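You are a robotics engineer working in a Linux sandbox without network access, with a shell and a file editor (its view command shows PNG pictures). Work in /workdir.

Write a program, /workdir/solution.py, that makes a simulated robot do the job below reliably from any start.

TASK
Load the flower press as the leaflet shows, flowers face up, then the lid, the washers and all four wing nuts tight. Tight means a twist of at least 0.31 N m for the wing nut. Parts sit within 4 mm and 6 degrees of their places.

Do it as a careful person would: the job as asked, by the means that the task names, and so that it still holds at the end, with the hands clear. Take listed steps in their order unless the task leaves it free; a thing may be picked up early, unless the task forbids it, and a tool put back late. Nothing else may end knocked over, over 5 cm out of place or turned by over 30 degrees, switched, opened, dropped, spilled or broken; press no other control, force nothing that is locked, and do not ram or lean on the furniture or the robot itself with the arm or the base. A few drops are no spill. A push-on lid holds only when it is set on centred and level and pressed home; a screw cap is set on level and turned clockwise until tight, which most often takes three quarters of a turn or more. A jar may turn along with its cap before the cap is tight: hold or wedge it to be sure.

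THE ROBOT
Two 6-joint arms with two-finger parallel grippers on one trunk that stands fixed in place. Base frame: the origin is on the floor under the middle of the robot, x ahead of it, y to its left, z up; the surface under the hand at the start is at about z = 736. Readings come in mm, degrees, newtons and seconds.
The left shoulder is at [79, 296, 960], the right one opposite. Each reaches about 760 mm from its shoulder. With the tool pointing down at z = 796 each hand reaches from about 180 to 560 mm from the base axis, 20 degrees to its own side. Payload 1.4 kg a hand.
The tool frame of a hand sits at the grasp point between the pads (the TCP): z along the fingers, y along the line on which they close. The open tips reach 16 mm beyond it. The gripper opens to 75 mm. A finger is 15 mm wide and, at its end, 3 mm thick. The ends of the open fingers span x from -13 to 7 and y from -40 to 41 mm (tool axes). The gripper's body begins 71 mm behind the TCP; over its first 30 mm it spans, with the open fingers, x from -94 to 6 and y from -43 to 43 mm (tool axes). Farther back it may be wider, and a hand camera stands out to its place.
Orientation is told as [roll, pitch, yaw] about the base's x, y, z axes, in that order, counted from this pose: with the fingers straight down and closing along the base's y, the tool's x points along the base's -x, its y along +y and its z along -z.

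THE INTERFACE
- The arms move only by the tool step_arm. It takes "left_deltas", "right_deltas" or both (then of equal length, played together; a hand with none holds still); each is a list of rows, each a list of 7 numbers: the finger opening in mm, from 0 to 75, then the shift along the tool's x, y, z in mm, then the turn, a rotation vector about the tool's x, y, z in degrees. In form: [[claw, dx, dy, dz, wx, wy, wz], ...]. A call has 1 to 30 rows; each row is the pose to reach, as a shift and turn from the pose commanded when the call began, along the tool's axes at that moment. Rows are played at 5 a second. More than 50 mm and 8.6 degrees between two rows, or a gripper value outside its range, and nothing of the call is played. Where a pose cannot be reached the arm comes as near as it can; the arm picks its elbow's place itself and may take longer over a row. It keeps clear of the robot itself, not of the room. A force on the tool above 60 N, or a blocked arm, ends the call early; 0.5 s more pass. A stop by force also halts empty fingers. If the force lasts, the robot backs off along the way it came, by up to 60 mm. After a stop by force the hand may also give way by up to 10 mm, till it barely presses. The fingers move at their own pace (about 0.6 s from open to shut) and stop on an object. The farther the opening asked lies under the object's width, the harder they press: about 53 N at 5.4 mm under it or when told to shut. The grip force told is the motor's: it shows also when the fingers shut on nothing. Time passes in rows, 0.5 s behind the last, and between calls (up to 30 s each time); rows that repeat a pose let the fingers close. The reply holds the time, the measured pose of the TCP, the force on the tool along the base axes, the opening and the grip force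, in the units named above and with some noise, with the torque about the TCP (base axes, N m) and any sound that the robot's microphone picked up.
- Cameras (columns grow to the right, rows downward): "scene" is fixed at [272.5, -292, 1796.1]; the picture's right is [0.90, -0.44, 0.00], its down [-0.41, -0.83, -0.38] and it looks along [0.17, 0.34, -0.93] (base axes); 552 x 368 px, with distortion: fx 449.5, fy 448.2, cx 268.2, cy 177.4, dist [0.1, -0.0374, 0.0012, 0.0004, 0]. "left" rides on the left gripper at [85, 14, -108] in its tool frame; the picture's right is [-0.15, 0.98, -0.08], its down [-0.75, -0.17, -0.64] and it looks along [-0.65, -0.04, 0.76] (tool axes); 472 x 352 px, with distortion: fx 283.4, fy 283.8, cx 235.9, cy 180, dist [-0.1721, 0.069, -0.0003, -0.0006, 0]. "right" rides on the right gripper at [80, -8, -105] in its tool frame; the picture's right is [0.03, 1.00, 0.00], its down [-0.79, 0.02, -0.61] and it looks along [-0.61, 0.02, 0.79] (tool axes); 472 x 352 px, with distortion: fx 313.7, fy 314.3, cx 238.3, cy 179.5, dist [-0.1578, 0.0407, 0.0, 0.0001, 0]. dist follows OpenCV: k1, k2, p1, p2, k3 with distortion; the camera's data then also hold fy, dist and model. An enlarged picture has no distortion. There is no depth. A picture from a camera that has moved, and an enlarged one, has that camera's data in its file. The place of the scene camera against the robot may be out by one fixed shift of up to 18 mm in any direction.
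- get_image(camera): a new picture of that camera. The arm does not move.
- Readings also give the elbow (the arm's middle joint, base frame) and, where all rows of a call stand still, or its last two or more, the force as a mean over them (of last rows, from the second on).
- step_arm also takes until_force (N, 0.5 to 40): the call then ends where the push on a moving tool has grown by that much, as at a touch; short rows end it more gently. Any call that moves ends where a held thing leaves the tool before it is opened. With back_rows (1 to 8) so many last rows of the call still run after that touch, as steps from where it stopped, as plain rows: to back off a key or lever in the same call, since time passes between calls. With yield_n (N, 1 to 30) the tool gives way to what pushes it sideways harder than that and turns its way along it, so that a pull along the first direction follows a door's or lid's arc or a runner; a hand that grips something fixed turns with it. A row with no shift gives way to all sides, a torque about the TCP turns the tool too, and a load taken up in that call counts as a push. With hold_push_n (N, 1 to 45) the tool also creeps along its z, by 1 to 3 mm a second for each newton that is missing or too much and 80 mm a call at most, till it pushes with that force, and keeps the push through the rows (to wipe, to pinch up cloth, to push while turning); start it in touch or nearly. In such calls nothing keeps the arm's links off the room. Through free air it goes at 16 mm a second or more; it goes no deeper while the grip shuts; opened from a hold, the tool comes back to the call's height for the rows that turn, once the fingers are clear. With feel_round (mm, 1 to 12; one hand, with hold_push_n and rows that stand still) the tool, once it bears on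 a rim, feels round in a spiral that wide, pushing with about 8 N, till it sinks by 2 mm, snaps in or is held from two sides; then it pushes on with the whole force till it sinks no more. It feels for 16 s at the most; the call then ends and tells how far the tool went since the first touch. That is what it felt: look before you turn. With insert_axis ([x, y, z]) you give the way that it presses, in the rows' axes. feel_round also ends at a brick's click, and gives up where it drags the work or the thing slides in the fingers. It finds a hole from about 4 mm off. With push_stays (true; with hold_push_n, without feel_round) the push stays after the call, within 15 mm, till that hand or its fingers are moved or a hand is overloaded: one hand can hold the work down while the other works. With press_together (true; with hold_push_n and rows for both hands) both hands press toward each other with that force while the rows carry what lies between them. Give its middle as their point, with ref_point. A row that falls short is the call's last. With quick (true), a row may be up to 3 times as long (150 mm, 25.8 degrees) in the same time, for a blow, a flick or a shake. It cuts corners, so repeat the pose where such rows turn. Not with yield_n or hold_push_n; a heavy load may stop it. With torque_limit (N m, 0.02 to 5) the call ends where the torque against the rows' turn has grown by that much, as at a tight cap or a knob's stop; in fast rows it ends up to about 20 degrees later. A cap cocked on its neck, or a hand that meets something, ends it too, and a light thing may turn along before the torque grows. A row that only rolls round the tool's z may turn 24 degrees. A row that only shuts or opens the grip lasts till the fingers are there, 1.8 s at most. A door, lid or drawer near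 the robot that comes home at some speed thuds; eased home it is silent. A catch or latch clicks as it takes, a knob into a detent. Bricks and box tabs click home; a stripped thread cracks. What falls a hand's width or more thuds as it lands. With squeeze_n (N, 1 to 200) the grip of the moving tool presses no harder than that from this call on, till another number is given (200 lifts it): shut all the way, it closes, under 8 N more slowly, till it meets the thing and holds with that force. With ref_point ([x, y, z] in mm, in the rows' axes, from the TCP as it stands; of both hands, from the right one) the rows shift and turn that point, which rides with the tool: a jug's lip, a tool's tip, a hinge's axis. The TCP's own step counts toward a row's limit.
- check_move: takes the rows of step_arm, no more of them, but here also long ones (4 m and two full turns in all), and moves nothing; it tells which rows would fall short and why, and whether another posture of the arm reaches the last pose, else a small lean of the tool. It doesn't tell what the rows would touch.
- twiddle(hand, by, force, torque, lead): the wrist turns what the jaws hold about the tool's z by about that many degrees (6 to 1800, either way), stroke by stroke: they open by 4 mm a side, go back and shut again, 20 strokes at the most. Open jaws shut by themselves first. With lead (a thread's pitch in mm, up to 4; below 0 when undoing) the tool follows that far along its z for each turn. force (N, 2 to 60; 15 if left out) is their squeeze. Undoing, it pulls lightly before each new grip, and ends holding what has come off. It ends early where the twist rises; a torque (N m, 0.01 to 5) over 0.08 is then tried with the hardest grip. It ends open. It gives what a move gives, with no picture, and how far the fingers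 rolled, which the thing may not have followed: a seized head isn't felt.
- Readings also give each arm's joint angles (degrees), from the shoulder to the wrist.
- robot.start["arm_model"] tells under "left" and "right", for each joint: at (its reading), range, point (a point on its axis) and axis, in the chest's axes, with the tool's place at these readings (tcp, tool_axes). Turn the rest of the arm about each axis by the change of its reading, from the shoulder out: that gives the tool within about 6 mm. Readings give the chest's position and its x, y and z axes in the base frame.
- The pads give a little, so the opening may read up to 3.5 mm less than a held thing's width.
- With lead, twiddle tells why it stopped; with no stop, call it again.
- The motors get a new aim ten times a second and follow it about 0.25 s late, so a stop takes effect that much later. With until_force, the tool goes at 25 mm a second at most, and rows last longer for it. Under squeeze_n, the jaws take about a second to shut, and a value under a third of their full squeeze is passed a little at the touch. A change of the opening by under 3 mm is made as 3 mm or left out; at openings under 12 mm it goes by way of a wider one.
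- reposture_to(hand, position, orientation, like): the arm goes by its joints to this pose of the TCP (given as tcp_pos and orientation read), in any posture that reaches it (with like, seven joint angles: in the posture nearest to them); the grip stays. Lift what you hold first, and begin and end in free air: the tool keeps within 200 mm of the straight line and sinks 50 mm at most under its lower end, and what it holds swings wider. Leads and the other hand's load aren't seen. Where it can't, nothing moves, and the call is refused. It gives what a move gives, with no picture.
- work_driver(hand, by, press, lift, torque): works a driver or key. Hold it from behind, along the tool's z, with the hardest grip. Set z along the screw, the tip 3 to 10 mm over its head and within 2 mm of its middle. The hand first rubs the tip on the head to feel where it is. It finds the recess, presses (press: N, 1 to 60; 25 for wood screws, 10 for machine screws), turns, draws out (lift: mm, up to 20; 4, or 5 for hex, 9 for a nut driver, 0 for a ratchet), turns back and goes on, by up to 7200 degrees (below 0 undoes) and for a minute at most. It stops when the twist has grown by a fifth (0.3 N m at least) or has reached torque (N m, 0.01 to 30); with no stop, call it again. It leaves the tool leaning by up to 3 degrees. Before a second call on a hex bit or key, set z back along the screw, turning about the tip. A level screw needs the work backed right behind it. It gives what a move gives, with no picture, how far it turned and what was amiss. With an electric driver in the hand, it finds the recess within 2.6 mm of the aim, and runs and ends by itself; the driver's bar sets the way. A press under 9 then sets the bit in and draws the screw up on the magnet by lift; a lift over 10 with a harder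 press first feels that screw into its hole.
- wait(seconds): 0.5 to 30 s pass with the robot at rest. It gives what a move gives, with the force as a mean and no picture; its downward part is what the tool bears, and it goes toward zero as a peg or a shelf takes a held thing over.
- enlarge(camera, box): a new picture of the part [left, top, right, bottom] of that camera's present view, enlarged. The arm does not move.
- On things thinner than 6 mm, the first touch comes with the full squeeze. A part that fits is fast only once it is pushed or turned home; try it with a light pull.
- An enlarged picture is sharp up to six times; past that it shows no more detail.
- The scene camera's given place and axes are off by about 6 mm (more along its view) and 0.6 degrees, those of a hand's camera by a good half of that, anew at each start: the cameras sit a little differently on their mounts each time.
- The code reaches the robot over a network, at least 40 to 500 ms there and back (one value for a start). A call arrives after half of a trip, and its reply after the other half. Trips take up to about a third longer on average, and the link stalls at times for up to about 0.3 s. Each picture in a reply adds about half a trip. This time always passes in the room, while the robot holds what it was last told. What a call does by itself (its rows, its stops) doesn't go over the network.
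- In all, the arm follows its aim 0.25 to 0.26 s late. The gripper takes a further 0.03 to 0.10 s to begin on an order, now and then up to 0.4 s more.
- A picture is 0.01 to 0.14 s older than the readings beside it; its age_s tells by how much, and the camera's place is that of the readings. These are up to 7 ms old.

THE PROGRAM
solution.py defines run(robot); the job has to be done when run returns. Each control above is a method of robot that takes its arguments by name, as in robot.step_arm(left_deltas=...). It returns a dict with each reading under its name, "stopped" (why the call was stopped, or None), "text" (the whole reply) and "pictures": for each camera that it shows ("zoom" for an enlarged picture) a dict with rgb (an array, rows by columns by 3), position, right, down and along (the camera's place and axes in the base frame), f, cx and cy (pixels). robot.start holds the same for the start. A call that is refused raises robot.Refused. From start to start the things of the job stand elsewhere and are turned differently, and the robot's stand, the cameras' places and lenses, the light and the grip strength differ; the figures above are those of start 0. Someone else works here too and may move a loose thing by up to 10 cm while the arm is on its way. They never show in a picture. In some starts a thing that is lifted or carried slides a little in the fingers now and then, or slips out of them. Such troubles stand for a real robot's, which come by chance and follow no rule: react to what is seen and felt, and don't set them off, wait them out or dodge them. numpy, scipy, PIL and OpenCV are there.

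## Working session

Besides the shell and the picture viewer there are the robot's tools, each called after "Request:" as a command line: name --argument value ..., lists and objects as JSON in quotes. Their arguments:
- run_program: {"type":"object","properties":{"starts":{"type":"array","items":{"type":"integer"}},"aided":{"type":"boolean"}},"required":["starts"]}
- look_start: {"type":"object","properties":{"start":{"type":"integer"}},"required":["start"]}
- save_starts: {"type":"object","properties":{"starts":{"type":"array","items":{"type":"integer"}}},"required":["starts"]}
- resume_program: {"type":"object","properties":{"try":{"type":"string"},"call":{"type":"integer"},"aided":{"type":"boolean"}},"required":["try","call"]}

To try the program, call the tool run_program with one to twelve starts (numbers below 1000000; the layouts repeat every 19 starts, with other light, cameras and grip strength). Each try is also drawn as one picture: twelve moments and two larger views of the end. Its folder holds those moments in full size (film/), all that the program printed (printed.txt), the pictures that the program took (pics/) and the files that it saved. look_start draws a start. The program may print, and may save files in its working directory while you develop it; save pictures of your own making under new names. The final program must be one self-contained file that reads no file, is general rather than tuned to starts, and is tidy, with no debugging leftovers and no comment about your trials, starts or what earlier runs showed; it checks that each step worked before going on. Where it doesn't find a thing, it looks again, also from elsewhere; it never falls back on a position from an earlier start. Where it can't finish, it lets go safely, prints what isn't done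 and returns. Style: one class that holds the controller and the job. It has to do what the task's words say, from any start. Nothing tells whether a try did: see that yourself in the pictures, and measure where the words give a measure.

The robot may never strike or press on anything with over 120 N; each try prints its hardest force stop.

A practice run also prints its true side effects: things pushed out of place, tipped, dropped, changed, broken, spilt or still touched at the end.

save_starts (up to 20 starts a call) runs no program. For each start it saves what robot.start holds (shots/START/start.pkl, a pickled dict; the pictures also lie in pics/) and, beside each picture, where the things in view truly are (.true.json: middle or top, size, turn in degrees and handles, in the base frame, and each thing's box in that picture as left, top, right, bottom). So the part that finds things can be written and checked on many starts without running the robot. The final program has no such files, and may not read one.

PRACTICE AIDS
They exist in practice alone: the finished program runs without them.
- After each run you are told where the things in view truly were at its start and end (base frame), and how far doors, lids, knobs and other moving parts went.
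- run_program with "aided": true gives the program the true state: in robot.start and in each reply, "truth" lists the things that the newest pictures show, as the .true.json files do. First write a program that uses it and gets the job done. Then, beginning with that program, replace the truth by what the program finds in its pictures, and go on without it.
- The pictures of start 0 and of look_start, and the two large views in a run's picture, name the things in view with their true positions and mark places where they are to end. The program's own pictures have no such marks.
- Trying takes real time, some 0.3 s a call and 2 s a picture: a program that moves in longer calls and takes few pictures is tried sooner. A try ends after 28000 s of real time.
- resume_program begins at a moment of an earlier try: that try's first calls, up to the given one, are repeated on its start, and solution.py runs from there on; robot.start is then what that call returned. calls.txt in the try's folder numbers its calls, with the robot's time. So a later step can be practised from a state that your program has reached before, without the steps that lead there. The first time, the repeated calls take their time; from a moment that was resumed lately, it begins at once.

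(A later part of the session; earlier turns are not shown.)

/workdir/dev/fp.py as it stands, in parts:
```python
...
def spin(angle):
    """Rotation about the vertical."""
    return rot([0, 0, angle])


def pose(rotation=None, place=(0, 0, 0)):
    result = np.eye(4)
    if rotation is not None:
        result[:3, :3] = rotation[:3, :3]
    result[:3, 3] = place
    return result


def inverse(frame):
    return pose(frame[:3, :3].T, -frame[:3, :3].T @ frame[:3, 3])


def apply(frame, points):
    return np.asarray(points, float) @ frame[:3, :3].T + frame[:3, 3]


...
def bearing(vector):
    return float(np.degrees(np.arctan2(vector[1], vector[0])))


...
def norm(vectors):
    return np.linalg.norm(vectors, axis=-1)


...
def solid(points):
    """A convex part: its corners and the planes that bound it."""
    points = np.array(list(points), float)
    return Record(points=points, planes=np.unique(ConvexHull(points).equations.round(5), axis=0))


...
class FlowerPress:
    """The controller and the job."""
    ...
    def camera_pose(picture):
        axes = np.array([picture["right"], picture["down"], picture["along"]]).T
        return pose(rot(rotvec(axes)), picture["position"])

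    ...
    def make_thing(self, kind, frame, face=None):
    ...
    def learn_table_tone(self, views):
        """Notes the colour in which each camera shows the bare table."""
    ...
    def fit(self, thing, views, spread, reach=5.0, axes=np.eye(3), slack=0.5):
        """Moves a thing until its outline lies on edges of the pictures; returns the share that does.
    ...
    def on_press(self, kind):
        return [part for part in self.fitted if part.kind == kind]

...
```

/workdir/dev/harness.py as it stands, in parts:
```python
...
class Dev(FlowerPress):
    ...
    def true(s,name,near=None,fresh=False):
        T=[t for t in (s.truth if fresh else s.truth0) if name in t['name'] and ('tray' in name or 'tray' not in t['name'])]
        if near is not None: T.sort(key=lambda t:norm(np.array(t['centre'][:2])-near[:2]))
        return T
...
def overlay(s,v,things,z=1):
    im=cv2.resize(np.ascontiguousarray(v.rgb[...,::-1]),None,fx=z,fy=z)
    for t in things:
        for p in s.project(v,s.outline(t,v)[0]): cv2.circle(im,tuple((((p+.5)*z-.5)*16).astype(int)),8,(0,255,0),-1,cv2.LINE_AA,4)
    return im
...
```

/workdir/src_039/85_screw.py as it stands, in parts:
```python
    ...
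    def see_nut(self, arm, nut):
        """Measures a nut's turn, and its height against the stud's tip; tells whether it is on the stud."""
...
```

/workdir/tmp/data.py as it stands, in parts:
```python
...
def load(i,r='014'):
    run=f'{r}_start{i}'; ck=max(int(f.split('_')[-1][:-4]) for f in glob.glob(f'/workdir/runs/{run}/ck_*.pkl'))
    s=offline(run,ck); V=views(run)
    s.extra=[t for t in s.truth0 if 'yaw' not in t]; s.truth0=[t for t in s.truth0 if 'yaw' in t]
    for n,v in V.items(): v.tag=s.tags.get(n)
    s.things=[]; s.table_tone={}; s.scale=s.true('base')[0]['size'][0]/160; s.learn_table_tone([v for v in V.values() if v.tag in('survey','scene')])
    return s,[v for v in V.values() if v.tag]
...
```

View /workdir/runs/039_start105/film.png

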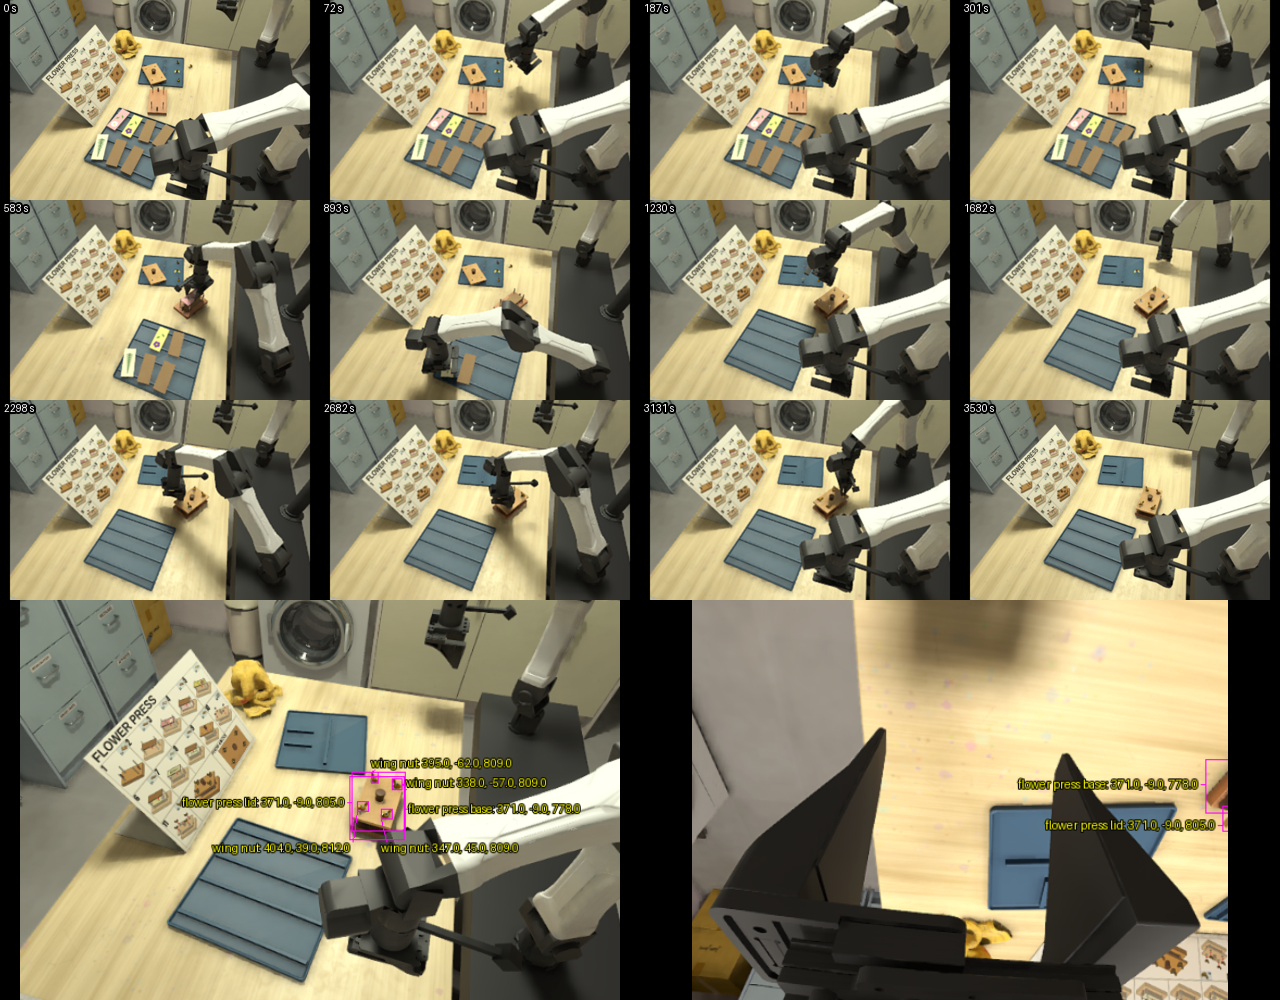

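View /workdir/runs/039_start107/film.png

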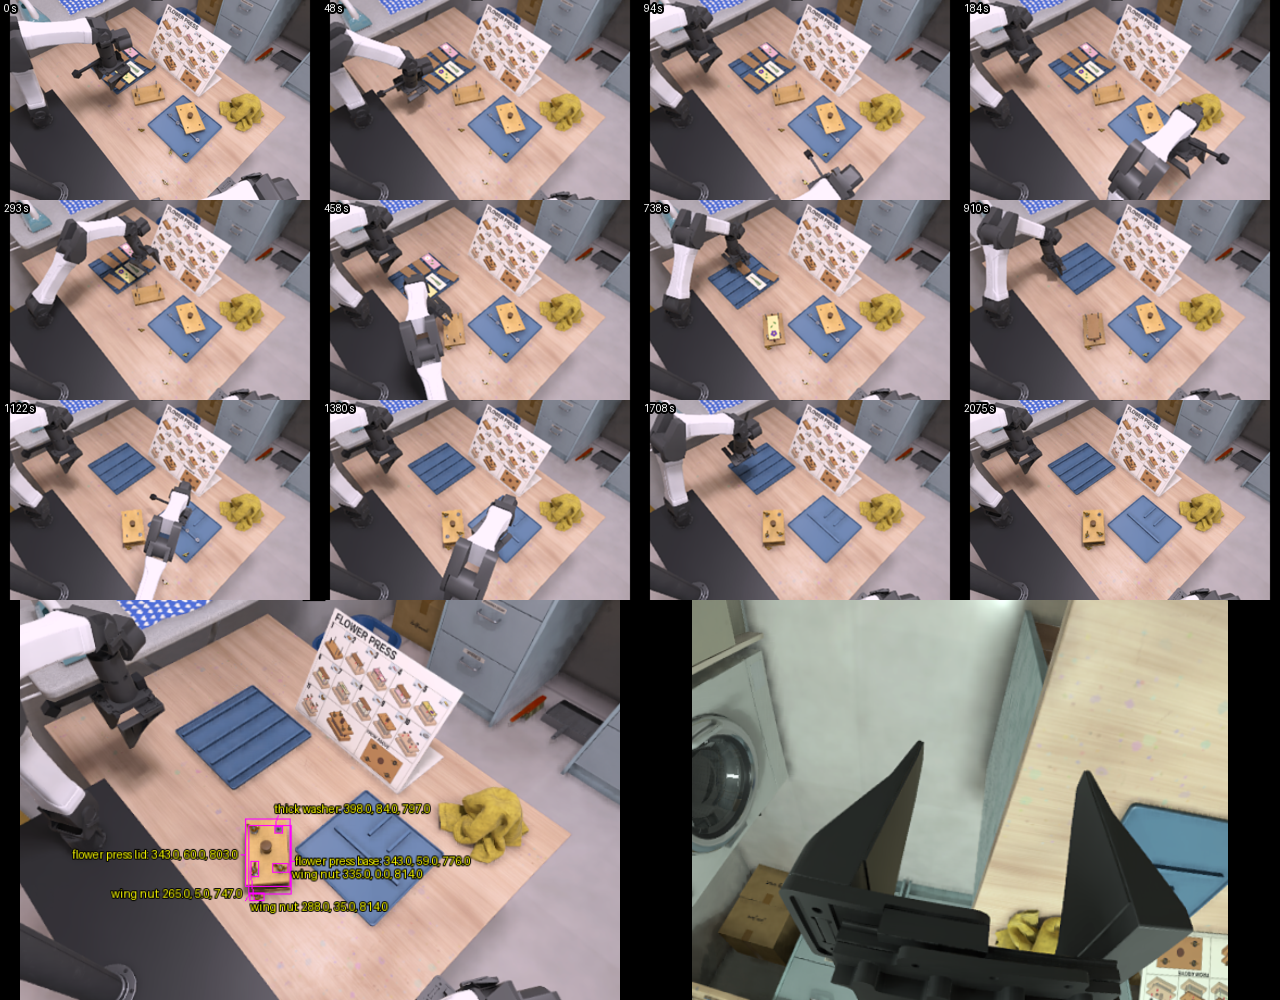

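```bash
cd /workdir && cat runs/039_start107/pics/500_zoom.json; cat > tmp/j1.py <<'E'
import sys,glob,json,os,numpy as np
run=sys.argv[1]; a,b=int(sys.argv[2]),int(sys.argv[3]); st=int(sys.argv[4]) if len(sys.argv)>4 else 1
calls=[l.split() for l in open(f'/workdir/runs/{run}/calls.txt') if 'enlarge' in l]
pics=sorted(glob.glob(f'/workdir/runs/{run}/pics/*zoom.json'),key=lambda p:int(os.path.basename(p).split('_')[0]))
last=None
for c,p in zip(calls,pics):
    n=int(os.path.basename(p).split('_')[0]); t=float(c[1])
    if a<=t<=b:
        j=json.load(open(p)); pos=np.array(j['position']); al=np.array(j['along'])
        spot=pos+al*(750-pos[2])/al[2]
        if last is None or np.linalg.norm(pos-last)>st: print(n,c[0],int(t),pos.round().astype(int),spot[:2].round().astype(int),int(j['f']),end=' | ')
        last=pos
E
python3 tmp/j1.py 039_start107 1280 2100 25
```

```text
{"position": [275.0, -19.9, 919.1], "right": [-0.7107, 0.6999, 0.0716], "down": [0.5345, 0.4709, 0.7019], "along": [0.4575, 0.5371, -0.7088], "f": 745.2, "cx": 278.5, "cy": 451.1, "age_s": 0.105}951 892 1286 [285  34 960] [406 -89] 230 | 971 912 1306 [273  39 977] [409 -95] 230 | 975 915 1310 [ 398 -122 1043] [ 416 -210] 928 | 977 917 1313 [ 269 -188 1010] [ 483 -110] 1033 | 980 920 1318 [ 366 -188  914] [ 502 -223] 799 | 982 922 1322 [ 365 -188  879] [ 473 -215] 1072 | 992 932 1335 [294 151 965] [414  30] 230 | 1011 951 1353 [284 157 980] [413  27] 230 | 1014 954 1357 [ 397 -120 1044] [ 414 -208] 940 | 1016 956 1360 [ 269 -187 1009] [ 480 -110] 1037 | 1020 960 1377 [ 392  -97 1042] [ 411 -184] 930 | 1023 962 1380 [ 268 -172 1009] [477 -86] 1035 | 1026 965 1387 [ 451 -174  897] [360 -67] 1139 | 1028 967 1391 [ 448 -172  862] [379 -92] 1440 | 1042 981 1415 [ 344 -200 1039] [ 362 -291] 1008 | 1044 983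 1418 [ 212 -248 1007] [ 436 -190] 1133 | 1047 986 1425 [ 365 -362  808] [298 582] 711 | 1049 988 1428 [ 362 -362  772] [337  48] 1015 | 1062 1001 1448 [ 340 -196 1065] [ 359 -292] 933 | 1064 1003 1451 [ 208 -246 1034] [ 452 -181] 1041 | 1069 1007 1462 [364 -33 822] [  313 -1584] 867 | 1071 1009 1467 [371 -35 769] [ 328 -756] 962 | 1092 1030 1501 [ 330  198 1040] [351 285] 1014 | 1094 1032 1504 [ 206  264 1004] [419 195] 1152 | 1097 1035 1510 [278 262 901] [392 192] 883 | 1099 1037 1513 [282 263 867] [370 209] 1185 | 1109 1047 1526 [240  -4 957] [383  84] 251 | 1126 1063 1544 [231   5 975] [386  94] 251 | 1129 1066 1549 [ 510  567 1071] [473 452] 251 | 1131 1068 1551 [ 515  472 1069] [475 359] 251 | 1133 1070 1554 [ 514  383 1069] [470 268] 251 | 1135 1072 1556 [ 482  296 1071] [473 181] 251 | 1137 1074 1560 [ 489  150 1076] [514 248] 251 | 1139 1076 1563 [ 487   59 1077] [511 156] 251 | 1142 1079 1571 [ 502   28 1071] [515 -69] 230 | 1144 1081 1573 [ 505  -74 1079] [ 524 -172] 230 | 1146 1083 1576 [ 505 -168 1078] [ 523 -267] 230 | 1148 1085 1578 [ 470 -263 1077] [ 523 -365] 230 | 1150 1087 1582 [ 500 -398 1074] [ 481 -291] 230 | 1153 1090 1589 [ 403  425 1027] [366 325] 1000 | 1155 1092 1592 [ 255  380 1003] [464 377] 1140 | 1157 1094 1598 [ 318   51 1100] [345 156] 1020 | 1159 1096 1601 [ 218  162 1063] [446  24] 1101 | 1162 1098 1619 [ 330   44 1098] [382 124] 1013 | 1164 1100 1622 [ 251  135 1063] [479  -3] 1103 | 1168 1104 1647 [285  -4 962] [435 111] 1141 | 1171 1107 1656 [ 313   52 1097] [368 132] 927 | 1173 1109 1659 [ 235  145 1061] [461   7] 1003 | 1175 1111 1680 [ 256  563 1074] [250 444] 251 | 1177 1113 1682 [ 264  469 1071] [227 352] 251 | 1179 1115 1685 [ 263  383 1071] [218 268] 251 | 1181 1117 1688 [ 265  294 1072] [217 183] 251 | 1183 1119 1690 [ 267  204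 1074] [220  94] 251 | 1185 1121 1693 [ 246  140 1075] [221   3] 251 | 1187 1123 1696 [ 411   59 1078] [434 157] 251 | 1189 1125 1699 [ 411  150 1078] [433 248] 251 | 1191 1127 1701 [ 408  238 1078] [430 337] 251 | 1193 1129 1704 [ 404  329 1080] [428 428] 251 | 1196 1131 1708 [ 433  474 1071] [395 359] 251 | 1198 1133 1710 [ 430  567 1070] [393 452] 251 | 1200 1135 1714 [ 569  552 1072] [564 454] 251 | 1202 1137 1716 [ 570  466 1069] [562 363] 251 | 1204 1139 1719 [ 536  378 1066] [561 274] 251 | 1206 1141 1721 [ 536  300 1064] [558 184] 251 | 1208 1143 1726 [ 544  160 1074] [604 250] 251 | 1210 1145 1728 [ 543   72 1075] [600 156] 251 | 1213 1148 1737 [ 248   23 1083] [291 -62] 230 | 1215 1150 1739 [ 256  -72 1082] [ 277 -168] 230 | 1217 1152 1742 [ 255 -166 1081] [ 276 -266] 230 | 1219 1154 1745 [ 256 -260 1077] [ 273 -361] 230 | 1221 1156 1747 [ 257 -355 1077] [ 275 -461] 230 | 1223 1158 1751 [ 421 -400 1074] [ 399 -293] 230 | 1225 1160 1754 [ 421 -305 1073] [ 396 -197] 230 | 1227 1162 1756 [ 385 -219 1071] [ 390 -101] 230 | 1229 1164 1761 [ 424  -70 1077] [ 444 -168] 230 | 1231 1166 1763 [ 415   26 1079] [460 -60] 230 | 1233 1168 1766 [ 533  -14 1073] [610 -76] 230 | 1235 1170 1768 [ 530  -98 1069] [ 610 -170] 230 | 1237 1172 1771 [ 525 -183 1073] [ 617 -270] 230 | 1239 1174 1773 [ 524 -263 1072] [ 616 -365] 230 | 1241 1176 1777 [ 557 -394 1070] [ 572 -292] 230 | 1244 1179 1787 [ 247   81 1027] [241 -65] 1046 | 1246 1181 1790 [ 180  114 1006] [344 -21] 1063 | 1248 1183 1794 [ 252  -12 1046] [296  65] 1011 | 1250 1185 1797 [ 177  116 1009] [340 -18] 983 | 1253 1187 1802 [ 252  -12 1045] [295  66] 1001 | 1255 1189 1805 [ 177  117 1009] [339 -17] 983 | 1257 1191 1811 [ 251  -11 1046] [295  66] 1011 | 1259 1193 1814 [ 177  116 1008] [339 -17] 983 | 1261 1195 1819 [ 252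  -11 1044] [295  65] 1001 | 1263 1197 1822 [ 177  117 1010] [340 -17] 992 | 1265 1199 1828 [ 251  -12 1045] [295  64] 1002 | 1267 1201 1832 [ 176  117 1009] [339 -16] 986 | 1269 1203 1836 [ 252  -11 1044] [296  66] 1011 | 1271 1205 1839 [ 176  117 1010] [340 -17] 983 | 1273 1207 1845 [ 252  -11 1045] [295  67] 1011 | 1275 1209 1848 [ 176  118 1009] [339 -16] 986 | 1277 1211 1853 [ 251  -12 1046] [295  65] 1013 | 1279 1213 1856 [ 176  117 1010] [340 -18] 992 | 1281 1215 1863 [ 252  -12 1044] [296  65] 1002 | 1283 1217 1866 [ 177  117 1009] [340 -16] 984 | 1285 1219 1870 [ 252  -11 1045] [294  66] 1001 | 1287 1221 1873 [ 177  117 1008] [339 -15] 984 | 1289 1223 1879 [ 252  -12 1044] [296  65] 1001 | 1291 1225 1883 [ 176  116 1008] [339 -17] 985 | 1293 1227 1887 [ 252  -11 1046] [297  66] 1010 | 1295 1229 1890 [ 178  116 1008] [340 -17] 973 | 1297 1231 1896 [ 252  -11 1044] [296  66] 1012 | 1300 1233 1899 [ 178  117 1010] [341 -16] 982 | 1302 1235 1904 [ 252  -12 1045] [295  65] 1012 | 1304 1237 1907 [ 177  117 1008] [339 -17] 984 | 1306 1239 1913 [ 252  -11 1046] [295  66] 1011 | 1308 1241 1917 [ 177  116 1009] [340 -17] 983 | 1310 1243 1922 [ 304  564 1070] [295 445] 251 | 1312 1245 1925 [ 315  471 1073] [277 354] 251 | 1314 1247 1927 [ 313  383 1070] [269 268] 251 | 1316 1249 1930 [ 315  295 1072] [269 182] 251 | 1318 1251 1932 [ 316  203 1072] [269  93] 251 | 1320 1253 1935 [ 267  161 1067] [271   1] 251 | 1322 1255 1938 [ 460   61 1077] [483 159] 251 | 1324 1257 1941 [ 461  152 1078] [483 250] 251 | 1326 1259 1943 [ 456  240 1079] [479 339] 251 | 1328 1261 1945 [ 423  325 1073] [481 428] 251 | 1330 1263 1950 [ 484  475 1067] [443 361] 251 | 1332 1265 1952 [ 479  567 1071] [441 452] 251 | 1335 1268 1961 [ 253  -76 1065] [267  91] 230 | 1337 1270 1963 [ 272 -140 1073] [272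  -6] 230 | 1339 1272 1965 [ 300 -213 1075] [ 275 -102] 230 | 1341 1274 1968 [ 302 -306 1074] [ 279 -197] 230 | 1343 1276 1970 [ 301 -399 1075] [ 281 -292] 230 | 1345 1278 1974 [ 471 -399 1071] [ 448 -294] 230 | 1347 1280 1976 [ 472 -302 1072] [ 447 -194] 230 | 1349 1282 1978 [ 435 -217 1070] [441 -99] 230 | 1351 1284 1983 [ 474  -70 1078] [ 494 -167] 230 | 1353 1286 1985 [ 470   27 1081] [489 -69] 230 | 1356 1289 1993 [ 316   51 1099] [342 156] 1011 | 1358 1291 1997 [ 216  162 1064] [446  23] 1115 | 1362 1294 2008 [413 185 860] [-1981 -3939] 686 | 1364 1296 2014 [ 338   40 1100] [364 144] 937 | 1366 1298 2018 [ 234  152 1063] [464  14] 1013 | 1368 1300 2037 [ 249   84 1033] [242 -66] 963 | 1370 1302 2040 [ 178  118 1010] [344 -19] 979 | 1372 1304 2047 [ 252  -14 1044] [295  63] 1012 | 1374 1306 2050 [ 177  115 1008] [339 -18] 983 | 1376 1308 2054 [ 251  -12 1046] [295  65] 1012 | 1378 1310 2058 [ 176  116 1009] [339 -17] 983 | 1380 1312 2064 [ 252  -12 1044] [295  64] 1000 | 1382 1314 2067 [ 177  116 1009] [341 -18] 982 | 
```

```bash
cd /workdir && cat > tmp/j2.py <<'E'
import sys,cv2,numpy as np
run=sys.argv[1]; ns=[int(x) for x in sys.argv[2].split(',')]; cols=int(sys.argv[3]); w=int(sys.argv[4]) if len(sys.argv)>4 else 400
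ims=[]
for n in ns:
    im=cv2.imread(f'/workdir/runs/{run}/pics/{n:03d}_zoom.png')
    if im is None: im=np.zeros((30,40,3),np.uint8)
    im=cv2.resize(im,(w,w*3//4),interpolation=cv2.INTER_AREA); cv2.putText(im,str(n),(2,14),0,.5,(0,0,255)); ims.append(im)
while len(ims)%cols: ims.append(ims[0]*0)
cv2.imwrite('/workdir/tmp/s.png',np.vstack([np.hstack(ims[i:i+cols]) for i in range(0,len(ims),cols)]))
E
python3 tmp/j2.py 039_start107 1049,1062,1071,1092,1099,1109,1126,1157,1168,1244,1248,1250 4 330; python3 tmp/j1.py 039_start107 230 480 25
```

```text
171 143 231 [ 529  381 1035] [491 279] 528 | 173 145 234 [ 377  357 1008] [598 333] 580 | 175 147 238 [ 582  492 1029] [634 422] 524 | 177 149 241 [450 451 953] [762 475] 574 | 180 151 244 [ 586  372 1028] [641 279] 534 | 182 153 247 [450 354 951] [779 332] 556 | 184 155 253 [ 516  147 1065] [539 241] 477 | 186 157 256 [ 368  220 1015] [648 132] 508 | 190 160 265 [ 291 -233 1033] [ 269 -137] 1013 | 192 162 269 [ 169 -243 1008] [ 381 -230] 1163 | 194 164 272 [ 395 -120 1037] [ 412 -205] 1011 | 197 166 275 [ 272 -186 1004] [ 479 -109] 1139 | 200 169 285 [ 340  101 1025] [344 -33] 1023 | 202 171 288 [ 265  125 1003] [454  11] 1095 | 205 173 292 [ 548  164 1030] [630 239] 1008 | 207 175 295 [434 220 963] [710 141] 1272 | 209 177 301 [ 582  423 1026] [606 336] 1011 | 211 179 304 [440 391 962] [706 385] 1286 | 214 181 311 [ 566  453 1024] [591 371] 1002 | 216 183 314 [425 416 966] [702 422] 1300 | 219 186 323 [ 437 -168 1035] [ 453 -255] 1003 | 221 188 326 [ 307 -218 1004] [ 527 -159] 1147 | 226 192 336 [394 408 901] [411 537] 251 | 228 194 339 [395 411 868] [408 512] 251 | 240 205 360 [ 396  563 1068] [357 450] 251 | 242 207 363 [ 400  472 1072] [361 357] 251 | 244 209 365 [ 397  384 1068] [354 269] 251 | 246 211 368 [ 401  296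 1072] [354 182] 251 | 248 213 370 [ 368  216 1071] [352  92] 251 | 251 215 374 [ 375   58 1078] [398 156] 251 | 255 219 385 [299  72 912] [403 -15] 944 | 259 222 395 [ 338  104 1032] [342 -34] 945 | 261 224 398 [ 260  129 1007] [451  13] 999 | 264 227 404 [408 241 948] [547 135] 391 | 266 229 408 [413 242 917] [533 152] 387 | 279 241 431 [ 308   57 1082] [358 134] 451 | 282 243 434 [ 226  152 1045] [442  21] 501 | 284 245 438 [ 334   45 1006] [352 121] 440 | 286 247 442 [241 152 964] [425   6] 452 | 288 249 444 [224 178 935] [426 -60] 428 | 290 251 447 [284 132 989] [381  -7] 518 | 293 254 457 [294  -7 992] [322 152] 439 | 296 256 460 [260 -29 972] [435 105] 444 | 299 259 463 [287  16 998] [404  39] 455 | 303 263 472 [298 457 895] [312 294] 407 | 305 265 476 [299 454 863] [308 326] 341 | 
```

View /workdir/tmp/s.png

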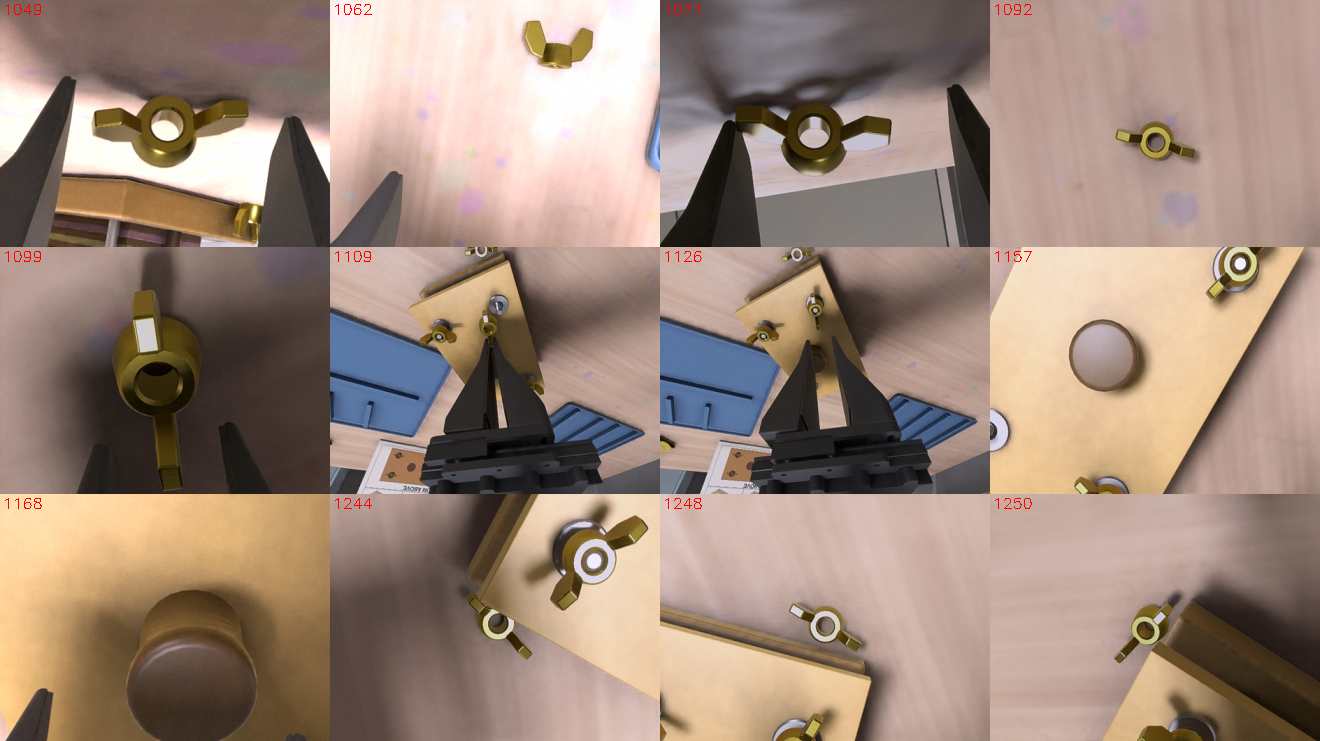

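```bash
cd /workdir && python3 tmp/j2.py 039_start107 200,202,255,259,261,264,279,282 4 330
```

```text
(no output)
```

View /workdir/tmp/s.png

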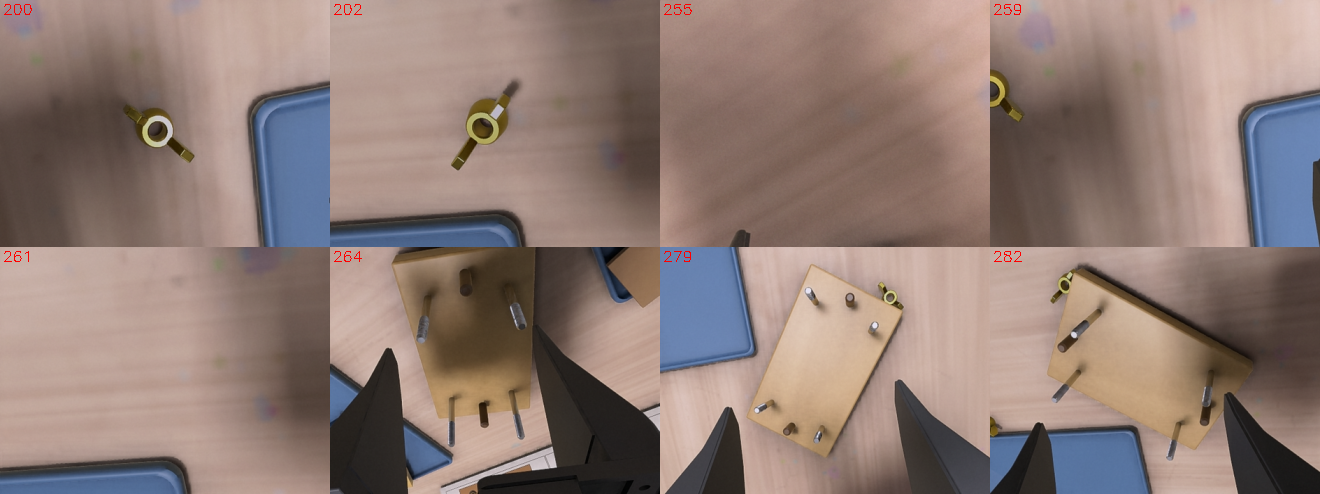

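```bash
cd /workdir && python3 tmp/j1.py 039_start105 2500 3600 60
```

```text
1672 1601 2504 [326 -10 956] [489  51] 255 | 1676 1605 2514 [ 306 -100 1064] [353 107] 471 | 1682 1611 2528 [325 -10 954] [487  51] 255 | 1686 1615 2539 [ 304 -102 1063] [351 104] 469 | 1693 1621 2553 [323  -9 953] [483  51] 255 | 1697 1625 2563 [ 304 -102 1064] [351 107] 472 | 1703 1631 2577 [324  -9 955] [487  51] 255 | 1707 1635 2587 [ 304 -100 1066] [352 109] 474 | 1713 1641 2602 [308 113 948] [441 -25] 255 | 1725 1653 2623 [277  20 951] [438  77] 255 | 1838 1764 2829 [ 364 -150  942] [350  43] 261 | 2075 1999 3266 [415  38 964] [ 284 -109] 502 | 2094 2017 3303 [ 308 -115 1065] [359  90] 471 | 2099 2022 3312 [402 -76 959] [299 109] 480 | 2115 2038 3342 [ 305  -97 1065] [351 112] 472 | 2120 2043 3351 [405 -78 959] [301 107] 482 | 2136 2059 3380 [ 306  -96 1064] [353 113] 472 | 2141 2064 3390 [404 -77 957] [299 106] 474 | 2154 2077 3415 [ 306  -95 1065] [353 115] 478 | 2159 2082 3424 [414 -72 957] [290 100] 462 | 2172 2095 3448 [ 306  -97 1063] [352 112] 471 | 2177 2100 3458 [416 -70 959] [283  96] 465 | 2190 2112 3481 [ 306  -95 1064] [353 114] 474 | 2195 2117 3490 [419 -68 959] [282  94] 464 | 2210 2132 3518 [ 307  -95 1062] [353 113] 469 | 
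```

```bash
cd /workdir && python3 tmp/j1.py 039_start105 1650 2500 60; python3 tmp/j2.py 039_start105 1672,1673,1674,1676,1682,1683,1703,1704,1713,1714,2099,2115 4 330; python3 - <<'E'
import json
for n in (1672,1673,1674,1675,1682,1683,1684):
    try: print(n,json.load(open(f'/workdir/runs/039_start105/pics/{n}_zoom.json')))
    except Exception as e: print(n,'-')
E
```

```text
1162 1099 1652 [ 360 -138  961] [348  69] 261 | 1166 1103 1658 [ 340 -313  896] [ 476 -326] 763 | 1187 1123 1693 [ 353 -407 1033] [ 342 -301] 1010 | 1189 1125 1696 [ 216 -363 1007] [ 448 -375] 1131 | 1192 1128 1703 [ 341 -309  900] [ 353 -442] 825 | 1224 1160 1749 [ 336 -372 1043] [ 363 -467] 1024 | 1226 1162 1752 [ 215 -362 1008] [ 449 -375] 1143 | 1229 1165 1759 [ 337 -246  815] [ 364 -857] 674 | 1257 1192 1803 [ 350 -412 1042] [ 341 -307] 1024 | 1259 1194 1806 [ 214 -364 1012] [ 450 -379] 1131 | 1262 1197 1811 [ 280 -398  903] [ 424 -381] 739 | 1276 1211 1833 [356  39 961] [487 -70] 261 | 1324 1258 1892 [ 503 -316  897] [ 463 -178] 839 | 1351 1285 1936 [ 351 -407 1032] [ 341 -301] 1010 | 1353 1287 1939 [ 214 -362 1004] [ 443 -376] 1131 | 1356 1290 1945 [ 341 -250  814] [ 345 -865] 669 | 1391 1324 1997 [ 335 -372 1050] [ 362 -468] 1033 | 1393 1326 2000 [ 214 -360 1011] [ 450 -375] 1131 | 1396 1329 2006 [ 277 -383  902] [ 416 -413] 734 | 1411 1344 2031 [255 -15 960] [ 380 -125] 261 | 1441 1373 2072 [352  79 946] [480 -58] 255 | 1452 1384 2091 [324 -10 953] [486  43] 255 | 1521 1452 2214 [ 301 -104 1065] [349 105] 471 | 1527 1458 2229 [322 -10 955] [489  42] 255 | 1546 1477 2260 [ 303 -102 1065] [350 107] 471 | 1552 1483 2274 [322  -8 954] [487  46] 255 | 1556 1487 2285 [ 301 -103 1064] [350 106] 472 | 1563 1493 2299 [323  -7 954] [488  46] 255 | 1567 1497 2309 [ 301 -103 1064] [349 107] 474 |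 1573 1503 2324 [320  -9 954] [488  42] 255 | 1577 1507 2334 [ 302 -101 1065] [351 109] 476 | 1583 1513 2348 [320  -7 954] [486  45] 255 | 1637 1566 2429 [ 302 -102 1064] [350 106] 471 | 1643 1572 2443 [328 -12 954] [490  49] 255 | 1656 1585 2465 [ 303 -101 1064] [350 106] 471 | 1662 1591 2480 [326 -11 952] [486  50] 255 | 1666 1595 2490 [ 304 -100 1064] [351 109] 476 | 1672 {'position': [326.2, -9.9, 955.6], 'right': [-0.4479, 0.8896, -0.0897], 'down': [0.6586, 0.3961, 0.6398], 'along': [0.6047, 0.2275, -0.7633], 'f': 255.3, 'cx': 237.1, 'cy': 176.7, 'age_s': 0.103}
1673 {'position': [326.2, -9.9, 955.6], 'right': [-0.4479, 0.8896, -0.0897], 'down': [0.6586, 0.3961, 0.6398], 'along': [0.6047, 0.2275, -0.7633], 'f': 1572.9, 'cx': 380.8, 'cy': 497.3, 'age_s': 0.1}
1674 -
1675 -
1682 {'position': [324.8, -9.7, 954.1], 'right': [-0.4453, 0.891, -0.0888], 'down': [0.66, 0.3937, 0.6399], 'along': [0.605, 0.2264, -0.7633], 'f': 255.3, 'cx': 237.1, 'cy': 176.7, 'age_s': 0.128}
1683 {'position': [324.8, -9.7, 954.1], 'right': [-0.4453, 0.891, -0.0888], 'down': [0.66, 0.3937, 0.6399], 'along': [0.605, 0.2264, -0.7633], 'f': 1573.2, 'cx': 388.3, 'cy': 481.9, 'age_s': 0.116}
1684 -[ WARN:0@0.020] global loadsave.cpp:275 findDecoder imread_('/workdir/runs/039_start105/pics/1674_zoom.png'): can't open/read file: check file path/integrity
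```

View /workdir/tmp/s.png

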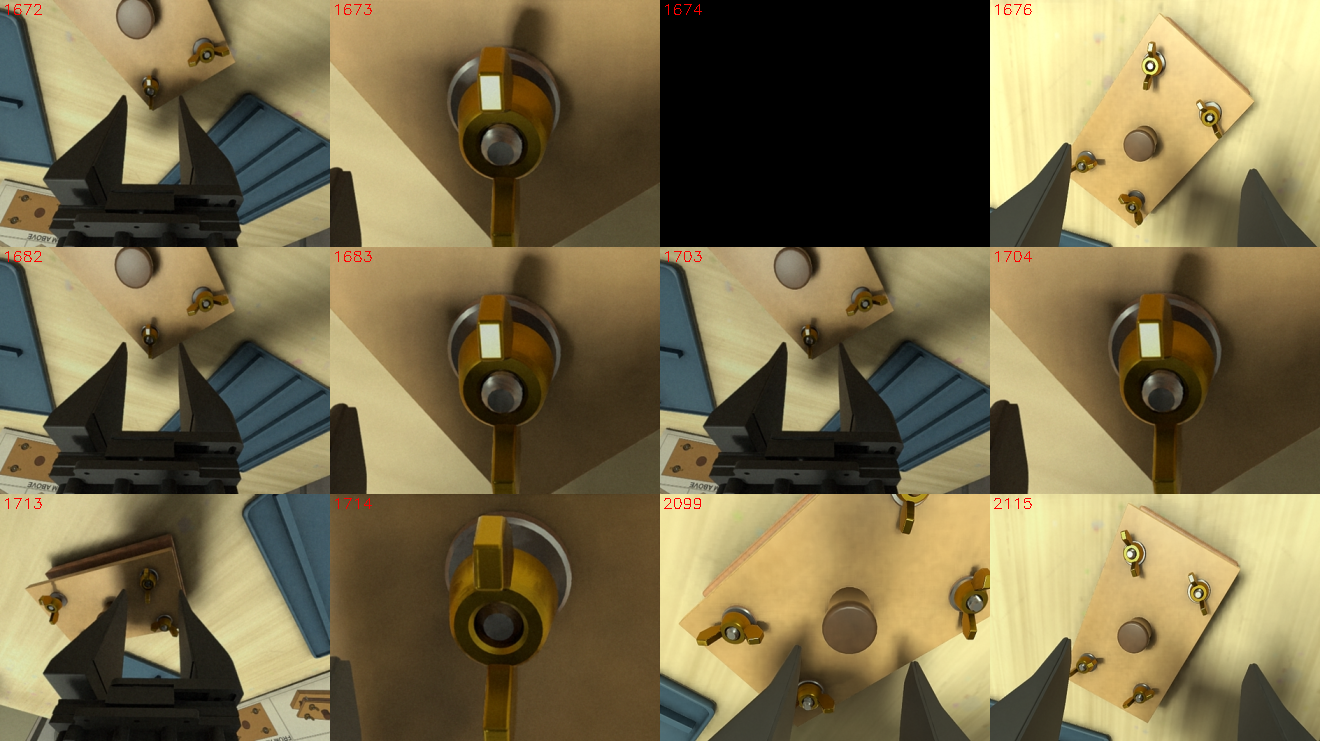

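Request:
save_starts --starts '[105,107]'

```text
shots/105: start.pkl, pics/000_scene.true.json, pics/000_right.true.json, pics/000_left.true.json
shots/107: start.pkl, pics/000_scene.true.json, pics/000_right.true.json, pics/000_left.true.json
```

```bash
cd /workdir && python3 tmp/j1.py 039_start105 3255 3420 0.5; python3 tmp/j2.py 039_start105 2075,2088,2094,2110,2115,2131,2136,2149,2154,2172,2190,2210 4 330; sed -n 1995,2042p runs/039_start105/calls.txt | tr '\n' ';'
```

```text
1995 3254.6 s enlarge;1996 3260.5 s step_arm;1997 3265.5 s step_arm;1998 3266.5 s reposture_to;1999 3266.7 s enlarge;2000 3270.5 s step_arm;2001 3270.7 s enlarge;2002 3272.3 s step_arm;2003 3273.6 s step_arm;2004 3273.8 s enlarge;2005 3275.4 s step_arm;2006 3276.9 s step_arm;2007 3277.9 s step_arm;2008 3278.1 s enlarge;2009 3285.2 s step_arm;2010 3287.2 s step_arm;2011 3288.2 s reposture_to;2012 3289.1 s reposture_to;2013 3290.7 s step_arm;2014 3293.2 s step_arm;2015 3298.3 s step_arm;2016 3303.3 s step_arm;2017 3303.5 s enlarge;2018 3306.4 s step_arm;2019 3306.7 s enlarge;2020 3311.4 s step_arm;2021 3312.4 s reposture_to;2022 3312.6 s enlarge;2023 3316.4 s step_arm;2024 3316.6 s enlarge;2025 3318.2 s step_arm;2026 3319.5 s step_arm;2027 3320.9 s step_arm;2028 3322.2 s step_arm;2029 3322.5 s enlarge;2030 3324.0 s step_arm;2031 3326.6 s step_arm;2032 3327.5 s step_arm;2033 3327.8 s enlarge;2034 3334.6 s step_arm;2035 3336.2 s step_arm;2036 3338.8 s step_arm;2037 3341.8 s step_arm;2038 3342.1 s enlarge;2039 3345.0 s step_arm;2040 3345.2 s enlarge;2041 3350.1 s step_arm;2042 3351.0 s reposture_to;Traceback (most recent call last):
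  File "/workdir/tmp/j1.py", line 2, in <module>
    run=sys.argv[1]; a,b=int(sys.argv[2]),int(sys.argv[3]); st=int(sys.argv[4]) if len(sys.argv)>4 else 1
                                                               ~~~^^^^^^^^^^^^^
ValueError: invalid literal for int() with base 10: '0.5'
[ WARN:0@0.014] global loadsave.cpp:275 findDecoder imread_('/workdir/runs/039_start105/pics/2088_zoom.png'): can't open/read file: check file path/integrity
```

View /workdir/tmp/s.png

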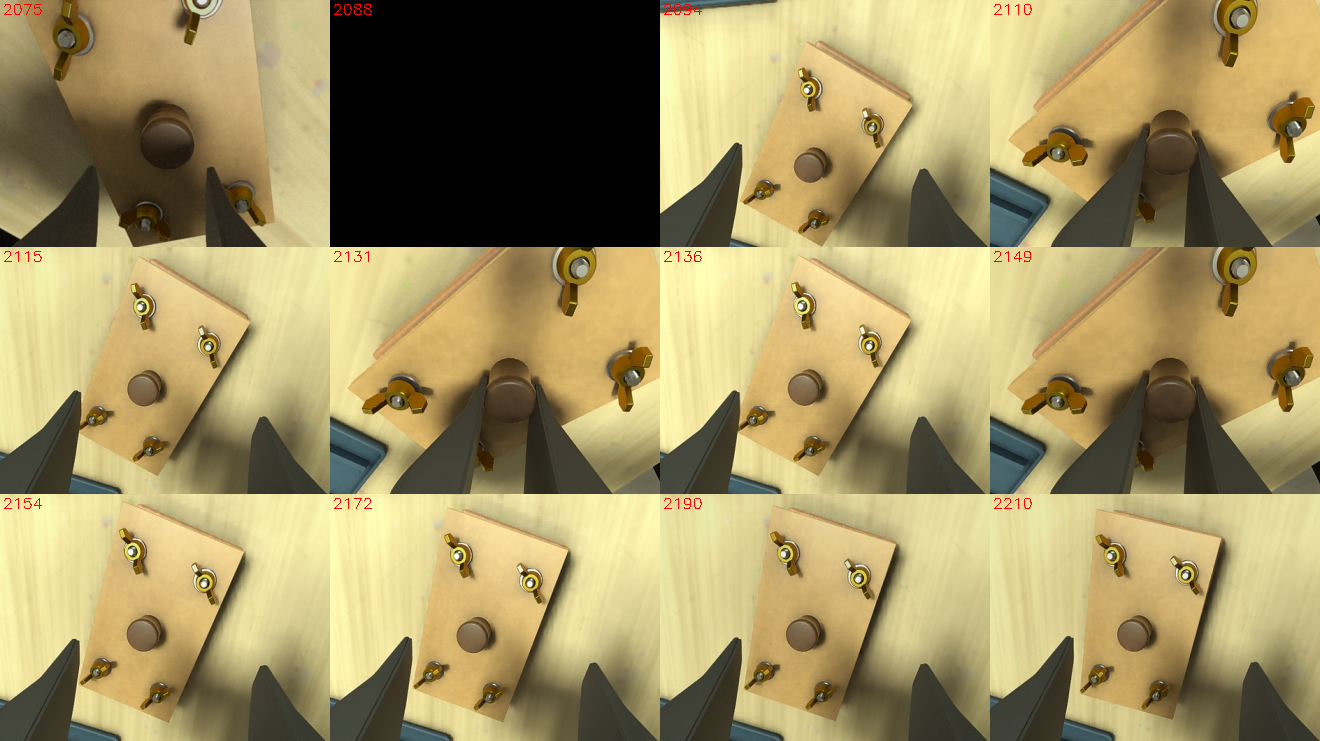

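```bash
cd /workdir && cat > tmp/j3.py <<'E'
import sys,json; sys.path.insert(0,'/workdir/dev')
from harness import *
def bare(start):
    st=pickle.load(open(f'/workdir/shots/{start}/start.pkl','rb'))
    return FlowerPress(Record(start=st,Refused=KeyError))
def jview(s,run,n,arm,opening=42):
    j=json.load(open(f'/workdir/runs/{run}/pics/{n:03d}_zoom.json')); fr=s.camera_pose(j)
    return Record(rgb=cv2.imread(f'/workdir/runs/{run}/pics/{n:03d}_zoom.png')[...,::-1].copy(),f=j['f'],frame=fr,tool=fr@inverse(arm.mount),name=arm.name,centre=np.array([j['cx'],j['cy']]),opening=opening)
if __name__=='__main__':
    s=bare(105); run='039_start105'
    ns=sorted(int(os.path.basename(p).split('_')[0]) for p in glob.glob(f'/workdir/runs/{run}/pics/*zoom.json'))
    s.table=741; s.learn_table_tone.__func__
    vs=[jview(s,run,n,s.left,75) for n in ns[:24]]; vs=[v for v in vs if v.f<400]
    s.lenses={'left':s.lenses['left']}; s.learn_table_tone(vs); print(s.table_tone)
    s.scale=1.0
    for n in (1452,1546,1552,1643,1672,1682):
        s.press=s.make_thing('base',pose(spin(55),[345,0,741])); s.things=[s.press]
        lid=s.make_thing('lid',np.eye(4)); seat=pose(None,[0,0,47.25])
        s.press.parts=[solid(apply(seat,p.points)) for p in lid.parts]+s.press.parts
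        s.fitted=[]
        for st in s.STUDS:
            for k,h in(('washer',56),('nut',62)):
                t=s.make_thing(k,np.eye(4)); t.seat=pose(None,[*st,h]); s.fitted.append(t)
        v=jview(s,run,n,s.left); c=jview(s,run,n+1,s.left)
        print(n,s.spot(s.press,[v],50),s.press.frame[:3,3],bearing(s.press.frame[:,0]))
        s.fit(s.press,[v],[3,3,6,1,1,2],6)
        print('  press',s.fit(s.press,[v],[3,3,1,0,0,2],6),s.press.frame[:3,3])
        nut=max(s.on_press('nut'),key=lambda t:(s.press.frame@t.seat)[0,3])
        s.close_up=lambda *a:c
        print('  nut',s.see_nut(s.left,nut),s.dbg,nut.seat[:3,3])
        if n==1672: ims=[overlay(s,v,[s.press]),overlay(s,c,[nut])]
    cv2.imwrite('/workdir/tmp/s.png',np.hstack([cv2.resize(i,(700,525)) for i in ims]))
E
python3 tmp/j3.py; grep -n -B2 -A26 "def see_nut" src/85_screw.py | grep DEV
```

```text
{'left': array([ 0.06, -0.3 ,  5.17], dtype=float32)}
1452 0.7550298090387277 [358.61 -35.95 740.32] 62.17687751532758
  press 0.8309494981374864 [360.14 -36.43 738.84]
18-            print('   no nut %.2f' % support)  # DEV
24-            print('   no tip')  # DEV
29-        print('   nut %.2f' % support, seat[:3, 3] / self.scale, '%.1f' % bearing(seat[:, 0]), 'press', self.press.frame[:3, 3], '%.1f' % bearing(self.press.frame[:, 0]), self.n)  # DEVTraceback (most recent call last):
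  File "/workdir/tmp/j3.py", line 30, in <module>
    print('  nut',s.see_nut(s.left,nut),s.dbg,nut.seat[:3,3])
                  ~~~~~~~~~^^^^^^^^^^^^
  File "/workdir/dev/fp.py", line 2136, in see_nut
    print('   nut %.2f' % support, seat[:3, 3] / self.scale, '%.1f' % bearing(seat[:, 0]), 'press', self.press.frame[:3, 3], '%.1f' % bearing(self.press.frame[:, 0]), self.n)  # DEV
                                                                                                                                                                       ^^^^^^
AttributeError: 'FlowerPress' object has no attribute 'n'
```

View /workdir/tmp/s.png

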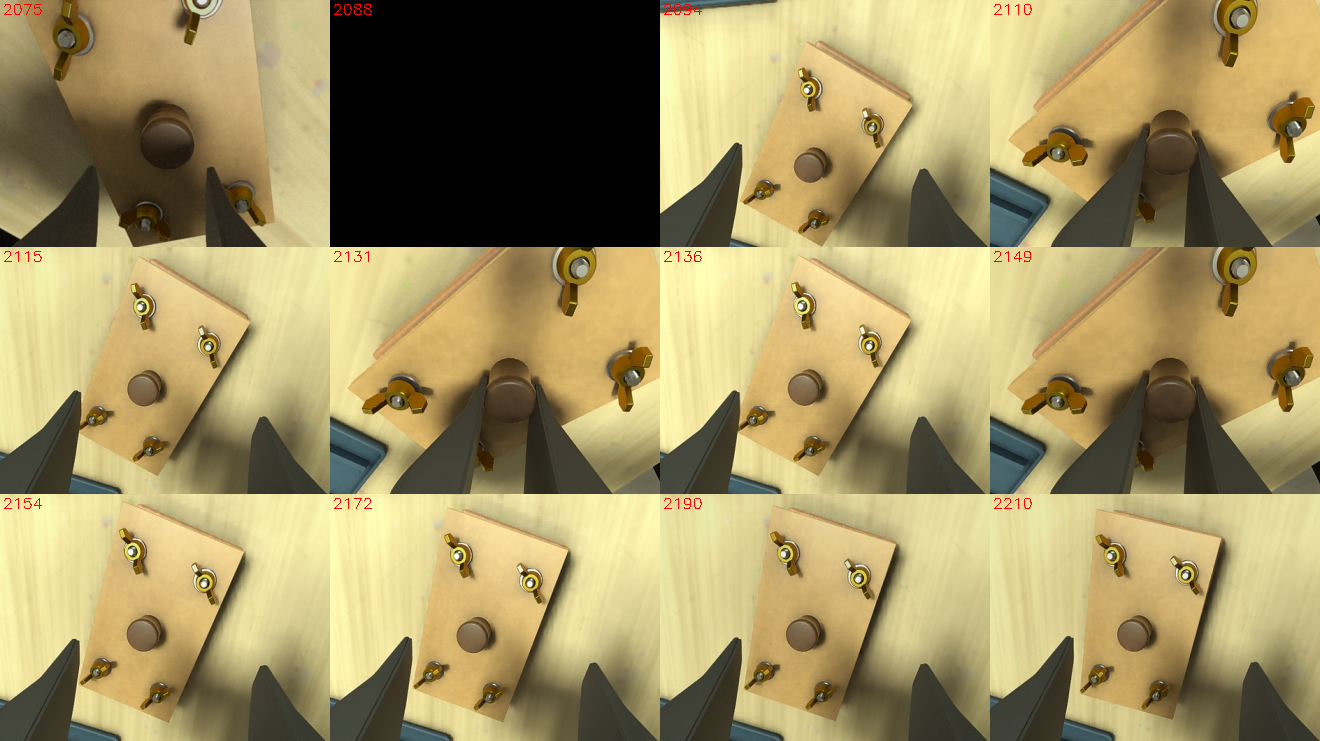

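```bash
cd /workdir && sed -i 's/    s.scale=1.0/    s.scale=float(sys.argv[1]); s.n=0/; s/t.seat=pose(None,\[\*st,h\])/t.seat=pose(None,np.r_[st,h]*s.scale)/' tmp/j3.py && python3 -c "
import json
for t in json.load(open('/workdir/shots/105/pics/000_scene.true.json')):
    if 'base' in t['name'] or 'lid' in t['name']: print(t)"; python3 tmp/j3.py 0.97
```

```text
{'left': array([ 0.06, -0.3 ,  5.17], dtype=float32)}
1452 0.664703266348845 [361.11 -34.17 741.48] 63.214155324297565
  press 0.8306174145735875 [359.15 -35.62 745.16]
   nut 0.80 [ 54.38 -29.4   58.96] -31.7 press [359.15 -35.62 745.16] 61.8 0
  nut True -1.2912115 [ 52.75 -28.52  57.19]Traceback (most recent call last):
  File "<string>", line 4, in <module>
    if 'base' in t['name'] or 'lid' in t['name']: print(t)
                 ~^^^^^^^^
TypeError: string indices must be integers, not 'str'
Traceback (most recent call last):
  File "/workdir/tmp/j3.py", line 24, in <module>
    v=jview(s,run,n,s.left); c=jview(s,run,n+1,s.left)
                               ~~~~~^^^^^^^^^^^^^^^^^^
  File "/workdir/tmp/j3.py", line 7, in jview
    j=json.load(open(f'/workdir/runs/{run}/pics/{n:03d}_zoom.json')); fr=s.camera_pose(j)
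                ~~~~^^^^^^^^^^^^^^^^^^^^^^^^^^^^^^^^^^^^^^^^^^^^^^^
FileNotFoundError: [Errno 2] No such file or directory: '/workdir/runs/039_start105/pics/1547_zoom.json'
```

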